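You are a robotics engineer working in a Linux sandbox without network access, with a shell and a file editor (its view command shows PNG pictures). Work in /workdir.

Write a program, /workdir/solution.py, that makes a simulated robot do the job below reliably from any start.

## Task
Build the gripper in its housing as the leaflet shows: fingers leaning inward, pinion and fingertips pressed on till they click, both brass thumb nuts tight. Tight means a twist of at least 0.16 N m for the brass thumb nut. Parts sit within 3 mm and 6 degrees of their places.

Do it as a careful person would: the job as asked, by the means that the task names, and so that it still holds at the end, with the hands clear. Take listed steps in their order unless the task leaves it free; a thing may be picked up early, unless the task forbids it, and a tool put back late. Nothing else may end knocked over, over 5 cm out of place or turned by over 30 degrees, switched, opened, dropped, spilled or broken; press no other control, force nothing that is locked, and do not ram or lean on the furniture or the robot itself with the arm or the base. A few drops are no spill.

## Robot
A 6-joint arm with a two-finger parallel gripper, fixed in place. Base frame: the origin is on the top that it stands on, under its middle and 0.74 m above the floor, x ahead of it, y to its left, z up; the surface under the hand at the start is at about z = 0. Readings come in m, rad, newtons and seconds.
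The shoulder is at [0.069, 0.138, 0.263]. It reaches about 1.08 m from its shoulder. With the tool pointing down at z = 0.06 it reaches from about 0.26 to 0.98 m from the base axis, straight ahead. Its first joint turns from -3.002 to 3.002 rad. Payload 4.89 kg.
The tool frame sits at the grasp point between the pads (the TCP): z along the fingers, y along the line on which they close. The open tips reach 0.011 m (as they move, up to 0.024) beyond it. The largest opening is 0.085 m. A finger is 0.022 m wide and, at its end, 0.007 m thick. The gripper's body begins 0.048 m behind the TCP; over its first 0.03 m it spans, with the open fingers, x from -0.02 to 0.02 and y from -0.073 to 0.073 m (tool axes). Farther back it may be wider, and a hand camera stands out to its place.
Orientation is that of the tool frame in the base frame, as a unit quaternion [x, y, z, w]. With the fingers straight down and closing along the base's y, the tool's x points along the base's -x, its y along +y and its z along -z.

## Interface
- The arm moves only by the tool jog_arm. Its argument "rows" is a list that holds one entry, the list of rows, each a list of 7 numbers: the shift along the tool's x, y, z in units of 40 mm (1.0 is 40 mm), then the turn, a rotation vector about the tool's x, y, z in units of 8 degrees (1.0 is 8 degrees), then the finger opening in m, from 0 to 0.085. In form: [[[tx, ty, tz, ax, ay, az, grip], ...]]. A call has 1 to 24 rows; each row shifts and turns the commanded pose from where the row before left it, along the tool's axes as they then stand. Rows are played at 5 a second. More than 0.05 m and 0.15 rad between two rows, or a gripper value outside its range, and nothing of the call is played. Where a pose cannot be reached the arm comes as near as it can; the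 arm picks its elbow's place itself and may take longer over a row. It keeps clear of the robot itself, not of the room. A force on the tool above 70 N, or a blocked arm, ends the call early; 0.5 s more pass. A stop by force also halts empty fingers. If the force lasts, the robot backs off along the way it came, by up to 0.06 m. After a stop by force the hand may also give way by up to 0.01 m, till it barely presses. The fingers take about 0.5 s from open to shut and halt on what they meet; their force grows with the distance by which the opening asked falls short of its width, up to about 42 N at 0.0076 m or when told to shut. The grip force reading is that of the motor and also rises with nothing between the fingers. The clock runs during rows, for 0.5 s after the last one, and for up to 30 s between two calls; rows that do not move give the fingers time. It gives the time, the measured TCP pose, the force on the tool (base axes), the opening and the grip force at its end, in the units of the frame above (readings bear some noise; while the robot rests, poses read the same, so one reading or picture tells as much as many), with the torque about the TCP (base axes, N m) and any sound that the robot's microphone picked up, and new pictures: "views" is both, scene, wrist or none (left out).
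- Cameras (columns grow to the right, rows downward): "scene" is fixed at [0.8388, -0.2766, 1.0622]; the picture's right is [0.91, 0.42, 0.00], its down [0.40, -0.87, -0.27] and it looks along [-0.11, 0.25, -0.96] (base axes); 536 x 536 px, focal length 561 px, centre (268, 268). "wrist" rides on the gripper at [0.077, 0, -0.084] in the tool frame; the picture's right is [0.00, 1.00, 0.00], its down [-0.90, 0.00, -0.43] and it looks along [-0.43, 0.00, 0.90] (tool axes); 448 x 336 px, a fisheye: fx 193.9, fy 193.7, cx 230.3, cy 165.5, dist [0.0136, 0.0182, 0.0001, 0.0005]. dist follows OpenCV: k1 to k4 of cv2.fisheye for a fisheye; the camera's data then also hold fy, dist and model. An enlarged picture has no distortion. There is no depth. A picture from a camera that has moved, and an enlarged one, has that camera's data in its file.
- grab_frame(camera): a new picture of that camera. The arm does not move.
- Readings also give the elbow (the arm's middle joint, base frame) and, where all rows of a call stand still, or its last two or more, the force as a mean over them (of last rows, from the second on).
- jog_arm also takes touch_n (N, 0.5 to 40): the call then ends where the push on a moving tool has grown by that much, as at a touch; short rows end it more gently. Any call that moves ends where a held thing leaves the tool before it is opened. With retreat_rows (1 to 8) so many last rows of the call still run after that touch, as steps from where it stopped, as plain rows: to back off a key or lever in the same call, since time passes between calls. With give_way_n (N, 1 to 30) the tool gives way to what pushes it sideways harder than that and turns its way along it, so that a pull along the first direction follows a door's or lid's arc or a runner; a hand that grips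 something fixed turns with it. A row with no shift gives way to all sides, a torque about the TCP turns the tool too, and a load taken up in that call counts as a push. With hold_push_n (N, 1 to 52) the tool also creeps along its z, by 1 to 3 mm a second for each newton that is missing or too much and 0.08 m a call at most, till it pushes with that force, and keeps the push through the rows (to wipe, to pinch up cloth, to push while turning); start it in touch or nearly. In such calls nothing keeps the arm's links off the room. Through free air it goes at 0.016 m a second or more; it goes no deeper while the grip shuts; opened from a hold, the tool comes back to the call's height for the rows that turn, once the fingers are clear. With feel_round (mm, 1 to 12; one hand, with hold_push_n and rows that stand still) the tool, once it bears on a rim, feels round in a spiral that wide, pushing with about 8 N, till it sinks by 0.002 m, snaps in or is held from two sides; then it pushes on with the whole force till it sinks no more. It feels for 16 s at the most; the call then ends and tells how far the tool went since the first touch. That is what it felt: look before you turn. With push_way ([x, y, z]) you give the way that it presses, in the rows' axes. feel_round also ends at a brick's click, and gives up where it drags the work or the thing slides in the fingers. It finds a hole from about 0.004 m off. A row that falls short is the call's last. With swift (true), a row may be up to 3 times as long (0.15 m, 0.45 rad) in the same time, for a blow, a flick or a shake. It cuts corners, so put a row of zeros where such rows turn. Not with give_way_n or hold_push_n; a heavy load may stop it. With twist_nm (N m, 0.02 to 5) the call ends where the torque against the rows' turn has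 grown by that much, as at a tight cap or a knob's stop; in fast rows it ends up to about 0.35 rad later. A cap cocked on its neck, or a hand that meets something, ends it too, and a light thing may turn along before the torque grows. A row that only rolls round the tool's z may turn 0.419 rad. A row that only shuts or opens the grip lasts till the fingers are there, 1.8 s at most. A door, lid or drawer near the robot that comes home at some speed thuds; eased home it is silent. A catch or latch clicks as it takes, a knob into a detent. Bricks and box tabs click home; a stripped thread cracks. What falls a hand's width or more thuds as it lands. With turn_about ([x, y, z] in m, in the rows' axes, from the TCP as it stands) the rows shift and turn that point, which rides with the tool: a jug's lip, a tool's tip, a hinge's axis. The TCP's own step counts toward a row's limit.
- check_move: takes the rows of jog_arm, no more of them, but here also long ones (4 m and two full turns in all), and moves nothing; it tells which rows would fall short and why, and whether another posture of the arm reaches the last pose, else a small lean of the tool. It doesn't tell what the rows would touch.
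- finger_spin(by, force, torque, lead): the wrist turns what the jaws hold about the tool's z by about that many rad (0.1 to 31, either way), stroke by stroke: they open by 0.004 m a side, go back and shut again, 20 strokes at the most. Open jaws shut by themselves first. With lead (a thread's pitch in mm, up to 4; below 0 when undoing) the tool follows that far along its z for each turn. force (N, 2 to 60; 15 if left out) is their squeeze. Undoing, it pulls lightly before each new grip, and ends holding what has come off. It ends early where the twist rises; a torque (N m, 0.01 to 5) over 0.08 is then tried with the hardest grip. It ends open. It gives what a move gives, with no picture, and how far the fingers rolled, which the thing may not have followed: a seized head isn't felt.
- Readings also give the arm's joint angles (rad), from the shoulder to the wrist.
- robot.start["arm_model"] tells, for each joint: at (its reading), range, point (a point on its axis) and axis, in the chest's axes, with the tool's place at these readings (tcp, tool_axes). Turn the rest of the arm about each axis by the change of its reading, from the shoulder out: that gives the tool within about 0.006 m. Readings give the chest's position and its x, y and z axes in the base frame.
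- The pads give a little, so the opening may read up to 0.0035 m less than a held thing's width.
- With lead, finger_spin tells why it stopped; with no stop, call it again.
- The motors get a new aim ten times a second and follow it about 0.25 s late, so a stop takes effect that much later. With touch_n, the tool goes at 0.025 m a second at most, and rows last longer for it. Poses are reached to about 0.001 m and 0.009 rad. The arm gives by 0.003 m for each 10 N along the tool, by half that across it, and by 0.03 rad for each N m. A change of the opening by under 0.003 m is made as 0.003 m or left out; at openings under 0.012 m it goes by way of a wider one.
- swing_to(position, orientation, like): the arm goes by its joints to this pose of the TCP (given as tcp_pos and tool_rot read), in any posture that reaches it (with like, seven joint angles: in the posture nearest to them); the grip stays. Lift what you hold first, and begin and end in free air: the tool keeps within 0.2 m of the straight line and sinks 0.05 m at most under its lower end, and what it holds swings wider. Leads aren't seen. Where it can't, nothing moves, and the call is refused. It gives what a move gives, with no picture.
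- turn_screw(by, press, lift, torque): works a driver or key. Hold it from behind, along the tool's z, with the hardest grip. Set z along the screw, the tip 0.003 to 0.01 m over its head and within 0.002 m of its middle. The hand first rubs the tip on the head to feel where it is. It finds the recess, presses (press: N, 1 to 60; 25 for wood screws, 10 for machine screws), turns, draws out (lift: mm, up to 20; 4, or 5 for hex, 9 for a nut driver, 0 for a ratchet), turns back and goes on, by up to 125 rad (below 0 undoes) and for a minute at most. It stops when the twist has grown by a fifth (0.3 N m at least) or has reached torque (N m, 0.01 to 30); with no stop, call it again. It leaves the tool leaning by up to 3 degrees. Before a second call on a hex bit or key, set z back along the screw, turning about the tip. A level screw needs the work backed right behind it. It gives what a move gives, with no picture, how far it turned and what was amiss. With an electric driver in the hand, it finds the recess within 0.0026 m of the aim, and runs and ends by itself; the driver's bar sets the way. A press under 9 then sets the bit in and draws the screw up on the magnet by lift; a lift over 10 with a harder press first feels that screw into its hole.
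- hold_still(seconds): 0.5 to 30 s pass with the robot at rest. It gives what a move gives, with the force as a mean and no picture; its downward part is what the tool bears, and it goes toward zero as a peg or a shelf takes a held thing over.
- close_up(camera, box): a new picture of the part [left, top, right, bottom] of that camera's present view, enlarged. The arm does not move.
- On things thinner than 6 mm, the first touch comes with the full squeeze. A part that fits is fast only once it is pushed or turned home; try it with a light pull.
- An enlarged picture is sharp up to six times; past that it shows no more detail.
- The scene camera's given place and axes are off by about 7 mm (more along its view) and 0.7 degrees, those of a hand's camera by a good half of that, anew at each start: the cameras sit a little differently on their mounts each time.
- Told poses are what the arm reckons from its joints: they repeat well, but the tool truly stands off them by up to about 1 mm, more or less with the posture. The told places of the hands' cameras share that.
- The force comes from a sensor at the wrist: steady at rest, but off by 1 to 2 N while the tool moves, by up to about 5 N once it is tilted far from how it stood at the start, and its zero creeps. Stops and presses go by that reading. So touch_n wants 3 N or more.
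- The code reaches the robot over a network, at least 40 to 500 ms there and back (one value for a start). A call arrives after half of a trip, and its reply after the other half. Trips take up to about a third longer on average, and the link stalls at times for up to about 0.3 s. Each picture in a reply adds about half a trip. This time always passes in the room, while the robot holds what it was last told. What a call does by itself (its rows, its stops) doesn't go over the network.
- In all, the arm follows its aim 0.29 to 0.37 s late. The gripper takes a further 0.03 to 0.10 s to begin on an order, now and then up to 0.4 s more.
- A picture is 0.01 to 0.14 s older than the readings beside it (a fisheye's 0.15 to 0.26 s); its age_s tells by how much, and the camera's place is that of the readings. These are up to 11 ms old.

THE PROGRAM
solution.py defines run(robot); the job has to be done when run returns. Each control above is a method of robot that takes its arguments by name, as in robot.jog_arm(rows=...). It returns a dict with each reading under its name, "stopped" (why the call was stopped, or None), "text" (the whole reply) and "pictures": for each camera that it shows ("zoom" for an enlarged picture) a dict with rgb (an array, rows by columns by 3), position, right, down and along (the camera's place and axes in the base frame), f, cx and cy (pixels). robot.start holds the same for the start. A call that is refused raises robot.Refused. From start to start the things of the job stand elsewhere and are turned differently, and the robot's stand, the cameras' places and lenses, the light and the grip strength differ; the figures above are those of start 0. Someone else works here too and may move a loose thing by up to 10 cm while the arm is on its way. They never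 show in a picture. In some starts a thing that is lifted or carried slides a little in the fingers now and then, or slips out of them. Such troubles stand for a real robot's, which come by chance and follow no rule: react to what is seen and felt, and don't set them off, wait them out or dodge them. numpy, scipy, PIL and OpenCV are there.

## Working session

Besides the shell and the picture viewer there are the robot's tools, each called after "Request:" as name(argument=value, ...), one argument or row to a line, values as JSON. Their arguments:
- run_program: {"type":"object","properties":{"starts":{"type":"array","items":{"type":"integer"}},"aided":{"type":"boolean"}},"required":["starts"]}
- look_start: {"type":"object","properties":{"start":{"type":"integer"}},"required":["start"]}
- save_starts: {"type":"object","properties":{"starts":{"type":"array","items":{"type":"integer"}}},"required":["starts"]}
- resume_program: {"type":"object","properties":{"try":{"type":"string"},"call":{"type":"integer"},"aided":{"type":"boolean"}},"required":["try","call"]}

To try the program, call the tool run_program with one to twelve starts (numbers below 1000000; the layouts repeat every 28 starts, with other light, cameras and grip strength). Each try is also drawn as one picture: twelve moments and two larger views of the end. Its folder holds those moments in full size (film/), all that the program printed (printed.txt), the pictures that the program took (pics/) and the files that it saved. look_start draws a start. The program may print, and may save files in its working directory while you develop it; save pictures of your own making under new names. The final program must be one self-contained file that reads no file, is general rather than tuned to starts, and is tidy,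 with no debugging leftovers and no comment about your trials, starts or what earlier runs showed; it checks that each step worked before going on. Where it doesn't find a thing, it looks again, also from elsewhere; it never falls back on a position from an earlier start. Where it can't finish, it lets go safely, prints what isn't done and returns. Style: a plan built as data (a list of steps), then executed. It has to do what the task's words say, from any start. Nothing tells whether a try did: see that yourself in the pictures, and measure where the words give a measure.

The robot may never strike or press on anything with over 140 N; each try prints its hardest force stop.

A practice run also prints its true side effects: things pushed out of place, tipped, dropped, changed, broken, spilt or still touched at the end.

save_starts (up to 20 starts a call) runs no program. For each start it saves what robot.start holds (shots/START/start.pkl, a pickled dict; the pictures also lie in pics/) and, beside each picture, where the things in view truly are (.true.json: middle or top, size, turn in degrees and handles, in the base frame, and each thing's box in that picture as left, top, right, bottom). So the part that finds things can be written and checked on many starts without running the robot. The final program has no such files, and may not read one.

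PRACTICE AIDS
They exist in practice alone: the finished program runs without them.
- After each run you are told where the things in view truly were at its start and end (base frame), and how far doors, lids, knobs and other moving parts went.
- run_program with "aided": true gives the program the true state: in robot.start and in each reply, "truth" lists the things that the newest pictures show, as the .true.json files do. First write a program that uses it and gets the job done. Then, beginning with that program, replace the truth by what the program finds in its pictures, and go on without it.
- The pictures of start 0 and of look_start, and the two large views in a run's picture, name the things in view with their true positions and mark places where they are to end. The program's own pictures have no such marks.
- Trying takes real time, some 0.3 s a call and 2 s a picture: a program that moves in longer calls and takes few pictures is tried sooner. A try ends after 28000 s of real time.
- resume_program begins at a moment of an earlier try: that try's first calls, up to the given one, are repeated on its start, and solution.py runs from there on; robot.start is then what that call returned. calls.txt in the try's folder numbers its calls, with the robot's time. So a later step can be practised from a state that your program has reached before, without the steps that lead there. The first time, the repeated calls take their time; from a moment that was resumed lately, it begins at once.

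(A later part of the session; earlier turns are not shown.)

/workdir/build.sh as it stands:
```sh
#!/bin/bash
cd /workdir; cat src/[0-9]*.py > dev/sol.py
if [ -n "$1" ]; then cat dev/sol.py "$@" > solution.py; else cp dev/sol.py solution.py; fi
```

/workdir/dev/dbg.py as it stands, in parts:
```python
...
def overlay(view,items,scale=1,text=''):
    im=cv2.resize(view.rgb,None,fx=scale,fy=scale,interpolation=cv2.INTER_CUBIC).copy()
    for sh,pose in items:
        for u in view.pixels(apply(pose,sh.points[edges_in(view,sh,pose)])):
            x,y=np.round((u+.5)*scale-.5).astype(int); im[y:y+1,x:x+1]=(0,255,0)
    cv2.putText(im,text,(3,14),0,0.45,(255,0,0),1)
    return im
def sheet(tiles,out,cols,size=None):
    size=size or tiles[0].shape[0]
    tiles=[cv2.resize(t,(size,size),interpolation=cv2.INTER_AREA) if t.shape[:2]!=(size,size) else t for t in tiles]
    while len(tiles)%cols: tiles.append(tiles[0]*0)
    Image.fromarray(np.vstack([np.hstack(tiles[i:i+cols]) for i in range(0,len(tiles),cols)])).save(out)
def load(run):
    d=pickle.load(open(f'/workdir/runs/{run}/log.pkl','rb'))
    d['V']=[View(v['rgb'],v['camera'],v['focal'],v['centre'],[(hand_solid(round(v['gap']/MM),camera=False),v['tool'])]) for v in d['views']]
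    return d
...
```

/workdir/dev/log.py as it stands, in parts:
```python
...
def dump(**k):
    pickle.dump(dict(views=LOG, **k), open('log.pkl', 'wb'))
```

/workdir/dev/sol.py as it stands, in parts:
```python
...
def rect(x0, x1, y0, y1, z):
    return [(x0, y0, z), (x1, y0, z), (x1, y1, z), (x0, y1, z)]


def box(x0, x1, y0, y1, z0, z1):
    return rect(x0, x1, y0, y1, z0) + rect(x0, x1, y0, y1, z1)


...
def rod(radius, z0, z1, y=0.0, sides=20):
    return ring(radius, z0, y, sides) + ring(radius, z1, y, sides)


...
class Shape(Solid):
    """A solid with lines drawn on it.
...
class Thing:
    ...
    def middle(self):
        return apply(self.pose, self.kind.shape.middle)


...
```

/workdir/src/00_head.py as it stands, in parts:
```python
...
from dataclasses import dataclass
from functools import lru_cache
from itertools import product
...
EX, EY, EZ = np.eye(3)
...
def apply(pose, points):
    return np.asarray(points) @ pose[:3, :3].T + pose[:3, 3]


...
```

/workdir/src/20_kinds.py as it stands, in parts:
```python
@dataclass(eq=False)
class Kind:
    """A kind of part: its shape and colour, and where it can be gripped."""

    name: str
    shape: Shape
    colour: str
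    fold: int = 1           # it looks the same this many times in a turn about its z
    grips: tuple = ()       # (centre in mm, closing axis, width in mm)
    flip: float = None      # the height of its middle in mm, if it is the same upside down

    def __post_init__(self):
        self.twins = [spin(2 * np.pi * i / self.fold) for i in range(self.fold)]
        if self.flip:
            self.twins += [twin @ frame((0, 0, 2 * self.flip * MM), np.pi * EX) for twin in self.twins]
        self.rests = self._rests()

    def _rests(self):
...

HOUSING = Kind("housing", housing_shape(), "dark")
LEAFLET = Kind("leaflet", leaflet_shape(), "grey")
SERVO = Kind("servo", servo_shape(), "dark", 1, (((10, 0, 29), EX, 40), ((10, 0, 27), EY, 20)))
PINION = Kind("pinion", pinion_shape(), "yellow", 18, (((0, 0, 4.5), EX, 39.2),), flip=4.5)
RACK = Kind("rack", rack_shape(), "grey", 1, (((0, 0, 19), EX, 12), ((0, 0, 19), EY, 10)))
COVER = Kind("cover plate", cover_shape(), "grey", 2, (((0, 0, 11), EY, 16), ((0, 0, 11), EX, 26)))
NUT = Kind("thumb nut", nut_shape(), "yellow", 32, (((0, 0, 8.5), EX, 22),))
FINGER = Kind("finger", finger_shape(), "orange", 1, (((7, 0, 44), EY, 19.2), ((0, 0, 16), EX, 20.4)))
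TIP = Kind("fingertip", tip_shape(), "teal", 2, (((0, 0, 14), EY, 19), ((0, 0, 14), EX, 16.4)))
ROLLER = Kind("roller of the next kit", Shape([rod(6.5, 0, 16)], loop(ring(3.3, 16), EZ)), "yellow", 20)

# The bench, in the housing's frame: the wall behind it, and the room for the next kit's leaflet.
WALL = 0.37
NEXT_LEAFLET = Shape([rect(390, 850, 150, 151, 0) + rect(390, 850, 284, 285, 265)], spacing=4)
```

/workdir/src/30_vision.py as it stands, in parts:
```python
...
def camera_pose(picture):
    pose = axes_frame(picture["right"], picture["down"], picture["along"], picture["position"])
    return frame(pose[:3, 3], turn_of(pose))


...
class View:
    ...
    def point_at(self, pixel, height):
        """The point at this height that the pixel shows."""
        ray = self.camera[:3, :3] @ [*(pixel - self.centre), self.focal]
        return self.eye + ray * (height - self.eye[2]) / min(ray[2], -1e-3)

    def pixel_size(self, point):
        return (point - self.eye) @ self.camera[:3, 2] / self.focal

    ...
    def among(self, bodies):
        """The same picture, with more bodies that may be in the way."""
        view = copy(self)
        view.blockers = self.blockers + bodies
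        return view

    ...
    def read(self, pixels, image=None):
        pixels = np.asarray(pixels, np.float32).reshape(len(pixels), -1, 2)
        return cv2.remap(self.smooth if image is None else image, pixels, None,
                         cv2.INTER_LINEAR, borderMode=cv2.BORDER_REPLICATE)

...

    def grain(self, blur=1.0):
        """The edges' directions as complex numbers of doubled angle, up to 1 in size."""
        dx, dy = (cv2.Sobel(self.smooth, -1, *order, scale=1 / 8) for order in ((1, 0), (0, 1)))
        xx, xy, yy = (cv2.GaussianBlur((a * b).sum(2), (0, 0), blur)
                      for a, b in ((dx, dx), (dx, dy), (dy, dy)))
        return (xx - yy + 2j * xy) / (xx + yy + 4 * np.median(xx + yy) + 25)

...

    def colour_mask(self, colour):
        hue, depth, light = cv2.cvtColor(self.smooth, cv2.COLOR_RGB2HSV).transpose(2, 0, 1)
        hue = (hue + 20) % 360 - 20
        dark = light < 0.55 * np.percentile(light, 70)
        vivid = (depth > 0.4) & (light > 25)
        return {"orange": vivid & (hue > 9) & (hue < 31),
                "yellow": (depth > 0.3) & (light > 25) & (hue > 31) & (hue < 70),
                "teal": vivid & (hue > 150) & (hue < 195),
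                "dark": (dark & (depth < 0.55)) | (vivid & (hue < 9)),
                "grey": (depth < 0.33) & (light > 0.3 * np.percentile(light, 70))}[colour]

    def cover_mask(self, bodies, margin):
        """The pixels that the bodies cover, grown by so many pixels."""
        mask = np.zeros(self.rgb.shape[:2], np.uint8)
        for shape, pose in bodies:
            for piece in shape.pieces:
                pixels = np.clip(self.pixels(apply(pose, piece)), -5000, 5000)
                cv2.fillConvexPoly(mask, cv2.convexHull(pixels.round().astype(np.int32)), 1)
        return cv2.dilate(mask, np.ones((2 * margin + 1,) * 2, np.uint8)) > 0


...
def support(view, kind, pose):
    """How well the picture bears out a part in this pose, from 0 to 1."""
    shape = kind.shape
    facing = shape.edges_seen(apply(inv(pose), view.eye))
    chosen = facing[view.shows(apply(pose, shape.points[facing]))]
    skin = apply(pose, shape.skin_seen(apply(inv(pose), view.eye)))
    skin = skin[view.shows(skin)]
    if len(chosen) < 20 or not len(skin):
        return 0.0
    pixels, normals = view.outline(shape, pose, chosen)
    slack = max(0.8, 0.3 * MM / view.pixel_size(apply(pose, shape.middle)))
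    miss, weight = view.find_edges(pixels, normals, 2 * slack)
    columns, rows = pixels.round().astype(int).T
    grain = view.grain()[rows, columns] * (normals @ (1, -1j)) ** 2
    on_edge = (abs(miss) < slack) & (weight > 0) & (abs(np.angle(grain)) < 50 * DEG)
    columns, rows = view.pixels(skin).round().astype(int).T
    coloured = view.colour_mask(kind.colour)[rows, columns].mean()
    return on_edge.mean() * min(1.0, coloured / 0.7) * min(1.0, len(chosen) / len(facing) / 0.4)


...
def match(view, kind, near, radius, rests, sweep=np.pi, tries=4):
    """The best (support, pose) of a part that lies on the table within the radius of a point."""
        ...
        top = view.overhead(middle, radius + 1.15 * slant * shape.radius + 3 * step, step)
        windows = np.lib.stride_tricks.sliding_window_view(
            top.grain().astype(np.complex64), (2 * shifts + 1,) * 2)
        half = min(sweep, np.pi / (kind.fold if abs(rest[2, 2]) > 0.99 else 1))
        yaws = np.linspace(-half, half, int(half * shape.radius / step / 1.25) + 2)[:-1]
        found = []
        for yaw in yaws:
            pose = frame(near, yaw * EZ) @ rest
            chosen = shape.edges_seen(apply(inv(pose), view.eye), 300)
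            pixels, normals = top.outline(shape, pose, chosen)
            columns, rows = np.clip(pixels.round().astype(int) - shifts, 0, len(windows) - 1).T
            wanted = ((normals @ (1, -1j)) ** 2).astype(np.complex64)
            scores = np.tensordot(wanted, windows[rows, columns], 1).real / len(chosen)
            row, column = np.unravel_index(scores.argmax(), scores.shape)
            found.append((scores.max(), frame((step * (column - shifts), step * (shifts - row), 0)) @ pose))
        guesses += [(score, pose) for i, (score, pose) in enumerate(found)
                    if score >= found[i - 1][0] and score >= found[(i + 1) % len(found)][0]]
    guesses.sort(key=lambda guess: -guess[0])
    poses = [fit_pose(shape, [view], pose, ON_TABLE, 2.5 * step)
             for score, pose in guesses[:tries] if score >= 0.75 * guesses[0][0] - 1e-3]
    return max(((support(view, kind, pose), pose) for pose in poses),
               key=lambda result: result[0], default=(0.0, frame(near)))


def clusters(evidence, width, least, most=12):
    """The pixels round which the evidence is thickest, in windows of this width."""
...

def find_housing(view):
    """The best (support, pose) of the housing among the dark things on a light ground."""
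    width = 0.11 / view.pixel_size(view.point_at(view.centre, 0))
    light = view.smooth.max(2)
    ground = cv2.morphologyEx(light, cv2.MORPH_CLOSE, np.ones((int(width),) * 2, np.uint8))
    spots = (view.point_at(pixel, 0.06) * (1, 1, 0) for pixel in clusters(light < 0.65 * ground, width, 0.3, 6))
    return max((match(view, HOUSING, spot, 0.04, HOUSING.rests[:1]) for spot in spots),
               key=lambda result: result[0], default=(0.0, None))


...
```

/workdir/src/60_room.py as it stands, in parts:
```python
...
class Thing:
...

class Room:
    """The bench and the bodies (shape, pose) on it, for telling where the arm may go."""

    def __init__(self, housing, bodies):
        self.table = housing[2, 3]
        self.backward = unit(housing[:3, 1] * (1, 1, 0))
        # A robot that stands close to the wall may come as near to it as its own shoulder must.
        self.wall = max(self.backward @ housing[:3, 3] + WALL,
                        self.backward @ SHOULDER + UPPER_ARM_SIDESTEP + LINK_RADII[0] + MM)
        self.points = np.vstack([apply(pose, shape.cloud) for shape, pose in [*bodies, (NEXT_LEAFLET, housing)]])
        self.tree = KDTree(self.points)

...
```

```bash
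cd /workdir
python3 - <<'E'
p='src/30_vision.py'; s=open(p).read()
a=s.index('def find_housing')
s=s[:a]+'''def find_parts(view, table, kinds, lying=False):
    """The parts of these kinds on the table, wherever edges of several directions meet."""
    scale = view.pixel_size(view.point_at(view.centre, table))
    width = int(0.024 / scale) | 1
    grain = view.grain() * ~view.cover_mask(view.blockers, 3)
    found = []
    for coloured in (True, False):
        channels = cv2.blur(np.dstack([abs(grain), grain.real, grain.imag]), (width, width))
        busy = channels[..., 0] - norm(channels[..., 1:], axis=2)
        for _ in range(30):
            row, column = np.unravel_index(busy.argmax(), busy.shape)
            if busy[row, column] < 0.05:
                break
            window = np.s_[max(0, row - width):row + width, max(0, column - width):column + width]
            busy[window] = 0
            near = view.point_at(np.array([column, row]), table + 0.012) - 0.012 * EZ
            options = [Thing(kind, *match(view, kind, near, 0.012 + 0.8 * kind.shape.radius,
                                          kind.rests if lying else kind.rests[:kind.usual])[::-1])
                       for kind in kinds
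                       if (kind.colour != "grey") == coloured and view.colour_mask(kind.colour)[window].mean() > 0.03]
            best = max(options, key=lambda thing: thing.support, default=None)
            if best and best.support > 0.4:
                found.append(best)
                explained = view.cover_mask([best.body], 4)
                busy[cv2.dilate(explained.astype(np.uint8), np.ones((width // 2,) * 2)) > 0] = 0
                grain[explained] = 0
    return found


'''+s[a:]
s=s.replace('''    def grain(self, blur=1.0):
        """The edges' directions as complex numbers of doubled angle, up to 1 in size."""''','''    @cached_property
    def grain(self):
        """The edges' directions as complex numbers of doubled angle, up to 1 in size."""''').replace('(0, 0), blur)\n                      for a, b','(0, 0), 1)\n                      for a, b').replace('.grain()','.grain')
a=s.index('    def colour_mask'); b=s.index('    def cover_mask')
s=s[:a]+'''    @cached_property
    def colours(self):
        """For each colour of the parts, which pixels may be of it."""
        hue, depth, light = cv2.cvtColor(self.smooth, cv2.COLOR_RGB2HSV).transpose(2, 0, 1)
        hue = (hue + 20) % 360 - 20
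        ground = np.percentile(light, 70)
        vivid = (depth > 0.4) & (light > 25)
        return {"orange": vivid & (hue > 9) & (hue < 31),
                "yellow": ((depth > 0.3) | ((depth > 0.1) & (light > 245))) & (light > 25) & (hue > 31) & (hue < 70),
                "teal": vivid & (hue > 150) & (hue < 195),
                "dark": ((light < 0.65 * ground) & (depth < 0.55)) | (vivid & (hue < 9)),
                "grey": (depth < 0.33) & (light > 0.3 * ground)}

'''+s[b:]
s=s.replace('view.colour_mask(kind.colour)','view.colours[kind.colour]')
open(p,'w').write(s)
p='src/00_head.py'; s=open(p).read()
s=s.replace('import lru_cache','import cached_property, lru_cache'); open(p,'w').write(s)
p='src/60_room.py'; s=open(p).read()
a=s.index('@dataclass'); b=s.index('class Room'); thing=s[a:b]; s=s[:a]+s[b:]
s=s.replace('[*bodies, (NEXT_LEAFLET, housing)]','[*bodies, (NEXT_KIT, housing), (STAND, np.eye(4))]')
open(p,'w').write(s)
p='src/20_kinds.py'; s=open(p).read()
s=s.replace('HOUSING = Kind',thing+'HOUSING = Kind')
s=s.replace('''    flip: float = None ''','''    usual: int = 1          # it comes in one of its first so many rests
    flip: float = None ''')
s=s.replace('((0, 0, 14), EX, 16.4)))','((0, 0, 14), EX, 16.4)), usual=2)')
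s=s.replace('''the room for the next kit's leaflet.''','''the room of the next kit and its leaflet.''')
s=s.replace('''NEXT_LEAFLET = Shape([rect(390, 850, 150, 151, 0) + rect(390, 850, 284, 285, 265)], spacing=4)''','''NEXT_KIT = Shape([box(405, 600, -180, 150, 0, 22), rect(390, 850, 150, 151, 0) + rect(390, 850, 284, 285, 265)],
                 spacing=4)
STAND = Shape([box(-160, 190, -130, 130, 0, 100), np.add(rod(65, 100, 340), (60, 0, 0))], spacing=5)''')
open(p,'w').write(s)
E
./build.sh; cd dev; cat >> dbg.py <<'E'
KINDS=(SERVO,PINION,RACK,COVER,NUT,FINGER,TIP)
def truth(layout):
    tr={}
    for c in('scene','wrist'):
        for x in json.load(open(f'/workdir/shots/{layout%28}/pics/000_{c}.true.json'))['things']: tr[x['name'],tuple(x['centre'])]=x
    return list(tr.values())
NAME={'servo':SERVO,'toothed rack':RACK,'gripper finger':FINGER,'cover plate':COVER,'pinion':PINION,'fingertip':TIP,'brass thumb nut':NUT,'roller':ROLLER}
E
cat > t5.py <<'E'
from dbg import *
tiles=[]
for s in (23,2,11,18,0,26):
    d=load(f'016_start{s}'); tr=[x for x in truth(s) if x['name'] in NAME]; got={i:[] for i in range(len(tr))}; fp=[]; t=time.time()
    for v in d['V'][-6:]:
        v=v.among([(HOUSING.shape,d['H']),(LEAFLET.shape,d['L'])])
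        F=find_parts(v,d['H'][2,3],KINDS+(ROLLER,))
        for f in F:
            m=[i for i,x in enumerate(tr) if NAME[x['name']] is f.kind and norm(f.middle-x['centre'])<0.005]
            if m: got[m[0]].append(round(f.support*100))
            elif f.kind is not ROLLER or apply(inv(d['H']),f.middle)[0]<0.35: fp.append((f.kind.name[:5],round(f.support*100),(apply(inv(d['H']),f.middle)[:2]*1000).round().tolist()))
        tiles.append(overlay(v,[f.body for f in F]))
    print(s,'%.0fs'%(time.time()-t),' '.join(f"{NAME[tr[i]['name']].name[-5:]}{g}" for i,g in got.items() if tr[i]['name']!='roller'),'\n   FP',fp)
pickle.dump(tiles,open('/tmp/tiles.pkl','wb'))
E
python3 t5.py
```

```text
Still running in the background as job /tmp/bash_jobs.1000/0ab3f8e27743 (pid 2511).
```

```bash
cat /tmp/bash_jobs.1000/0ab3f8e27743/stdout /tmp/bash_jobs.1000/0ab3f8e27743/stderr; kill -- -$(cat /tmp/bash_jobs.1000/0ab3f8e27743/pid); cd /workdir/dev; cat > t6.py <<'E'
from dbg import *
import cProfile,pstats
d=load('016_start18'); v=d['V'][-5].among([(HOUSING.shape,d['H']),(LEAFLET.shape,d['L'])])
pr=cProfile.Profile(); pr.enable()
F=find_parts(v,d['H'][2,3],KINDS+(ROLLER,))
pr.disable(); print([(f.kind.name,round(f.support,2)) for f in F]); pstats.Stats(pr).sort_stats('cumtime').print_stats(14)
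E
timeout 300 python3 t6.py | cut -c1-150 | grep -v '^$'
```

```text
[('thumb nut', np.float64(0.8)), ('servo', np.float64(0.65)), ('finger', np.float64(0.8)), ('servo', np.float64(0.65)), ('finger', np.float64(0.79)), 
         3796758 function calls (3796547 primitive calls) in 29.503 seconds
   Ordered by: cumulative time
   List reduced from 222 to 14 due to restriction <14>
   ncalls  tottime  percall  cumtime  percall filename:lineno(function)
        1    0.014    0.014   29.503   29.503 /workdir/dev/sol.py:602(find_parts)
       87   11.465    0.132   29.420    0.338 /workdir/dev/sol.py:554(match)
      217    0.002    0.000    6.559    0.030 /workdir/dev/sol.py:521(fit_pose)
      217    0.398    0.002    6.543    0.030 /workdir/dev/sol.py:486(fit_edges)
    15421    2.092    0.000    6.145    0.000 /workdir/dev/sol.py:135(hides)
     8736    0.501    0.000    4.578    0.001 /workdir/dev/sol.py:205(edges_seen)
     1722    0.034    0.000    3.782    0.002 /workdir/dev/sol.py:481(edges_in)
     2156    0.043    0.000    2.968    0.001 /workdir/dev/sol.py:401(shows)
     2156    0.041    0.000    2.842    0.001 /workdir/dev/sol.py:370(hidden)
    23750    1.936    0.000    1.936    0.000 {method 'reduceat' of 'numpy.ufunc' objects}
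    99019    1.251    0.000    1.251    0.000 {method 'reduce' of 'numpy.ufunc' objects}
     1931    0.343    0.000    1.016    0.001 /workdir/dev/sol.py:424(find_edges)
```

```bash
cd /workdir/dev; cat > t7.py <<'E'
from dbg import *
tiles=[]
for s,k in ((18,-5),(0,-4),(2,-3),(11,-3)):
    d=load(f'016_start{s}'); v=d['V'][k].among([(HOUSING.shape,d['H']),(LEAFLET.shape,d['L'])])
    scale=v.pixel_size(v.point_at(v.centre,0)); width=int(0.016/scale)|1
    grain=v.grain*~v.cover_mask(v.blockers,3)
    ch=cv2.blur(np.dstack([abs(grain),grain.real,grain.imag]),(width,width)); busy=ch[...,0]-norm(ch[...,1:],axis=2)
    g2=grain*(abs(grain)>0.35)
    ch=cv2.blur(np.dstack([abs(g2),g2.real,g2.imag]),(width,width)); busy2=ch[...,0]-norm(ch[...,1:],axis=2)
    print(scale,width,np.percentile(busy,[50,90]),np.percentile(busy2,[50,90]))
    tiles+=[overlay(v,v.blockers[1:]),np.dstack([abs(grain)*255]*3).astype(np.uint8),np.dstack([np.clip(busy2*1000,0,255),(busy2>0.03)*120,busy2*0]).astype(np.uint8)]
sheet(tiles,'/tmp/m.png',6,260)
E
python3 t7.py
```

```text
0.001065658910869013 15 [0.03 0.06] [0.   0.01]
0.0010629241847828364 15 [0.01 0.08] [0.   0.03]
0.0010622921994567602 15 [0.02 0.06] [0.   0.03]
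0.001081501667996455 15 [0.01 0.06] [0.   0.03]
```

View /tmp/m.png

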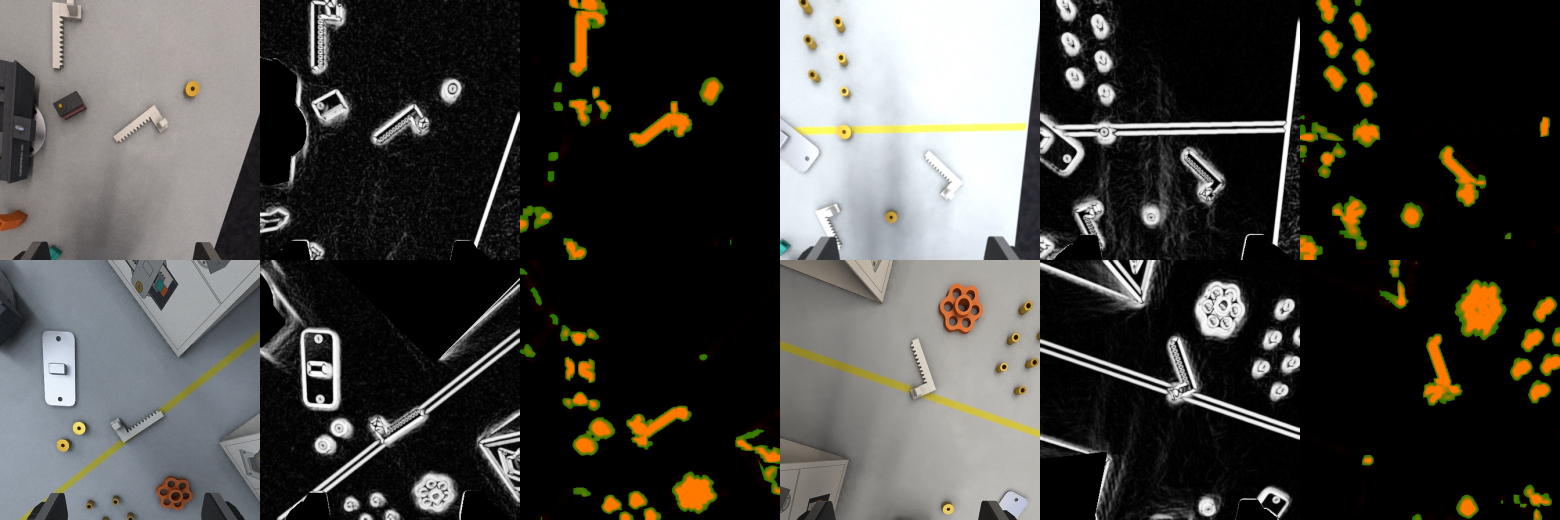

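```bash
cd /workdir && python3 - <<'E'
p='src/30_vision.py'; s=open(p).read()
a=s.index('def find_parts'); b=s.index('def find_housing')
s=s[:a]+'''def spots_for(view, kind, table):
    """Points on the table that may hold such a part: its colour, near edges of several directions."""
    scale = view.pixel_size(view.point_at(view.centre, table))
    window = (int(0.016 / scale) | 1,) * 2
    free = ~view.cover_mask(view.blockers, 4)
    grain = view.grain * (abs(view.grain) > 0.35) * free
    channels = cv2.blur(np.dstack([abs(grain), grain.real, grain.imag]), window)
    busy = (channels[..., 0] - norm(channels[..., 1:], axis=2) > 0.06).astype(np.uint8)
    evidence = view.colours[kind.colour] & free & (cv2.dilate(busy, np.ones(window)) > 0)
    height = kind.shape.middle[2]
    for pixel in clusters(evidence, 2 * kind.shape.radius / scale, 0.08):
        yield view.point_at(pixel, table + height) - height * EZ


'''+s[b:]
s=s.replace('view.eye), 300)','view.eye), 200)')
s=s.replace('if score >= 0.75 * guesses[0][0] - 1e-3]','if score >= max(0.12, 0.75 * guesses[0][0])]')
open(p,'w').write(s)
E
./build.sh; cd dev; cat > t5.py <<'E'
from dbg import *
tiles=[]
for s in [int(a) for a in sys.argv[1:]]:
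    d=load(f'016_start{s}'); tr=[x for x in truth(s) if x['name'] in NAME]; got={i:[] for i in range(len(tr))}; fp=[]; t=time.time(); n=0
    for v in d['V'][-6:]:
        v=v.among([(HOUSING.shape,d['H']),(LEAFLET.shape,d['L'])]); F=[]
        for kind in (FINGER,TIP,PINION,NUT,ROLLER,SERVO,RACK,COVER):
            for near in spots_for(v,kind,d['H'][2,3]):
                x,y,_=apply(inv(d['H']),near)
                if not(-0.5<x<0.42 and abs(y)<0.37): continue
                q,pose=match(v,kind,near,0.005+0.4*kind.shape.radius,kind.rests[:kind.usual]); n+=1
                f=Thing(kind,pose,q)
                m=[i for i,x in enumerate(tr) if NAME[x['name']] is f.kind and norm(f.middle-x['centre'])<0.005]
                if m: got[m[0]].append(round(f.support*100))
                elif q>0.3 and (f.kind is not ROLLER or x<0.35): fp.append((f.kind.name[-5:],round(f.support*100),round(x*1000),round(y*1000)))
                if q>0.5: F.append(f); v=v.among([f.body])
        v.blockers=v.blockers[:3]; tiles.append(overlay(v,[f.body for f in F]))
    print(s,'%.0fs %d'%(time.time()-t,n),' '.join(f"{NAME[tr[i]['name']].name[-5:]}{g}" for i,g in got.items() if tr[i]['name']!='roller'),'\n   FP',fp,flush=True)
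pickle.dump(tiles,open('/tmp/tiles.pkl','wb'))
E
timeout 500 python3 t5.py 23 2 11 18 0 26
```

```text
23 12s 111 servo[74, 58, 66, 62] rack[34, 42, 64, 67] inger[61, 64] rack[54] inger[63, 65] plate[60, 76, 68] inion[53] ertip[57, 60] ertip[52, 54] b nut[78, 0, 0, 82, 82] b nut[87] 
   FP [('rack', 32, 156, -65), ('plate', 30, 306, -231), ('servo', 35, -9, 61), ('rack', 40, 129, 2), ('rack', 40, -34, 58), ('rack', 45, 62, 49), ('plate', 57, -35, 58)]
2 10s 103 servo[81, 81, 56] rack[59] inger[75] rack[43, 81] inger[73, 74] plate[82, 73, 88] inion[44, 42, 56] ertip[60, 65, 43] ertip[72, 49] b nut[88, 78] b nut[84, 74] 
   FP [('ertip', 47, -102, -4), ('plate', 32, 207, -6), ('servo', 35, 61, 48), ('rack', 33, 133, 38)]
11 11s 114 servo[74, 65] rack[72] inger[79, 73] rack[47] inger[54, 58] plate[85, 84] inion[41, 53, 0, 0] ertip[57, 68] ertip[69, 57] b nut[92, 0, 0, 90, 78, 74, 0, 0] b nut[85, 0, 0, 90] 
   FP [('rack', 30, 81, -159), ('inger', 31, 405, 52), ('plate', 31, 349, 80), ('plate', 64, 175, -171), ('plate', 34, 360, -70), ('rack', 40, 43, 55), ('plate', 56, 58, 50), ('servo', 35, -77, 45), ('rack', 30, -86, 18), ('plate', 30, -81, 9)]
18 13s 128 servo[65, 62] rack[54] inger[57, 68] rack[59, 46, 62, 71] inger[80, 80, 70, 65] plate[66] inion[39, 33] ertip[] ertip[66, 39, 52] b nut[78, 84] b nut[81, 0, 0, 90] 
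   FP [('t kit', 31, -329, -59), ('servo', 33, 90, -213), ('servo', 34, 67, -105), ('plate', 30, 141, -60), ('rack', 32, 267, 134), ('ertip', 61, -34, 138), ('servo', 31, 45, 47), ('rack', 48, 17, -161), ('rack', 41, 53, 49), ('plate', 38, -91, 8)]
0 15s 142 servo[82, 51] rack[35] inger[79, 64] rack[50, 44, 61] inger[66] plate[37, 85] inion[37, 31] ertip[49, 51] ertip[68, 51, 56] b nut[73, 0, 88, 72] b nut[68, 69] 
   FP [('plate', 31, -63, -39), ('plate', 36, 329, -81), ('rack', 33, 320, 61), ('plate', 43, 147, -40), ('plate', 41, 164, 174), ('rack', 41, -54, 53), ('rack', 38, 106, -46), ('servo', 40, -77, 44), ('plate', 38, -81, 15)]
26 15s 144 servo[58, 59, 5, 73] rack[44] inger[69, 73, 71] rack[62, 47, 23] inger[59] plate[58, 62, 76] inion[39, 55, 0, 42] ertip[51, 50] ertip[62, 55, 52, 62, 57] b nut[92, 85, 0, 95, 67] b nut[83, 83] 
   FP [('inger', 38, -72, 106), ('inger', 51, -128, -130), ('inger', 31, -150, -133), ('t kit', 31, 305, 99), ('t kit', 37, 301, 155), ('t kit', 32, 309, 88), ('servo', 39, 77, -81), ('rack', 35, 192, 67), ('servo', 40, -48, 46), ('servo', 40, 47, 46), ('rack', 32, 139, 76), ('rack', 37, 190, 122)]
```

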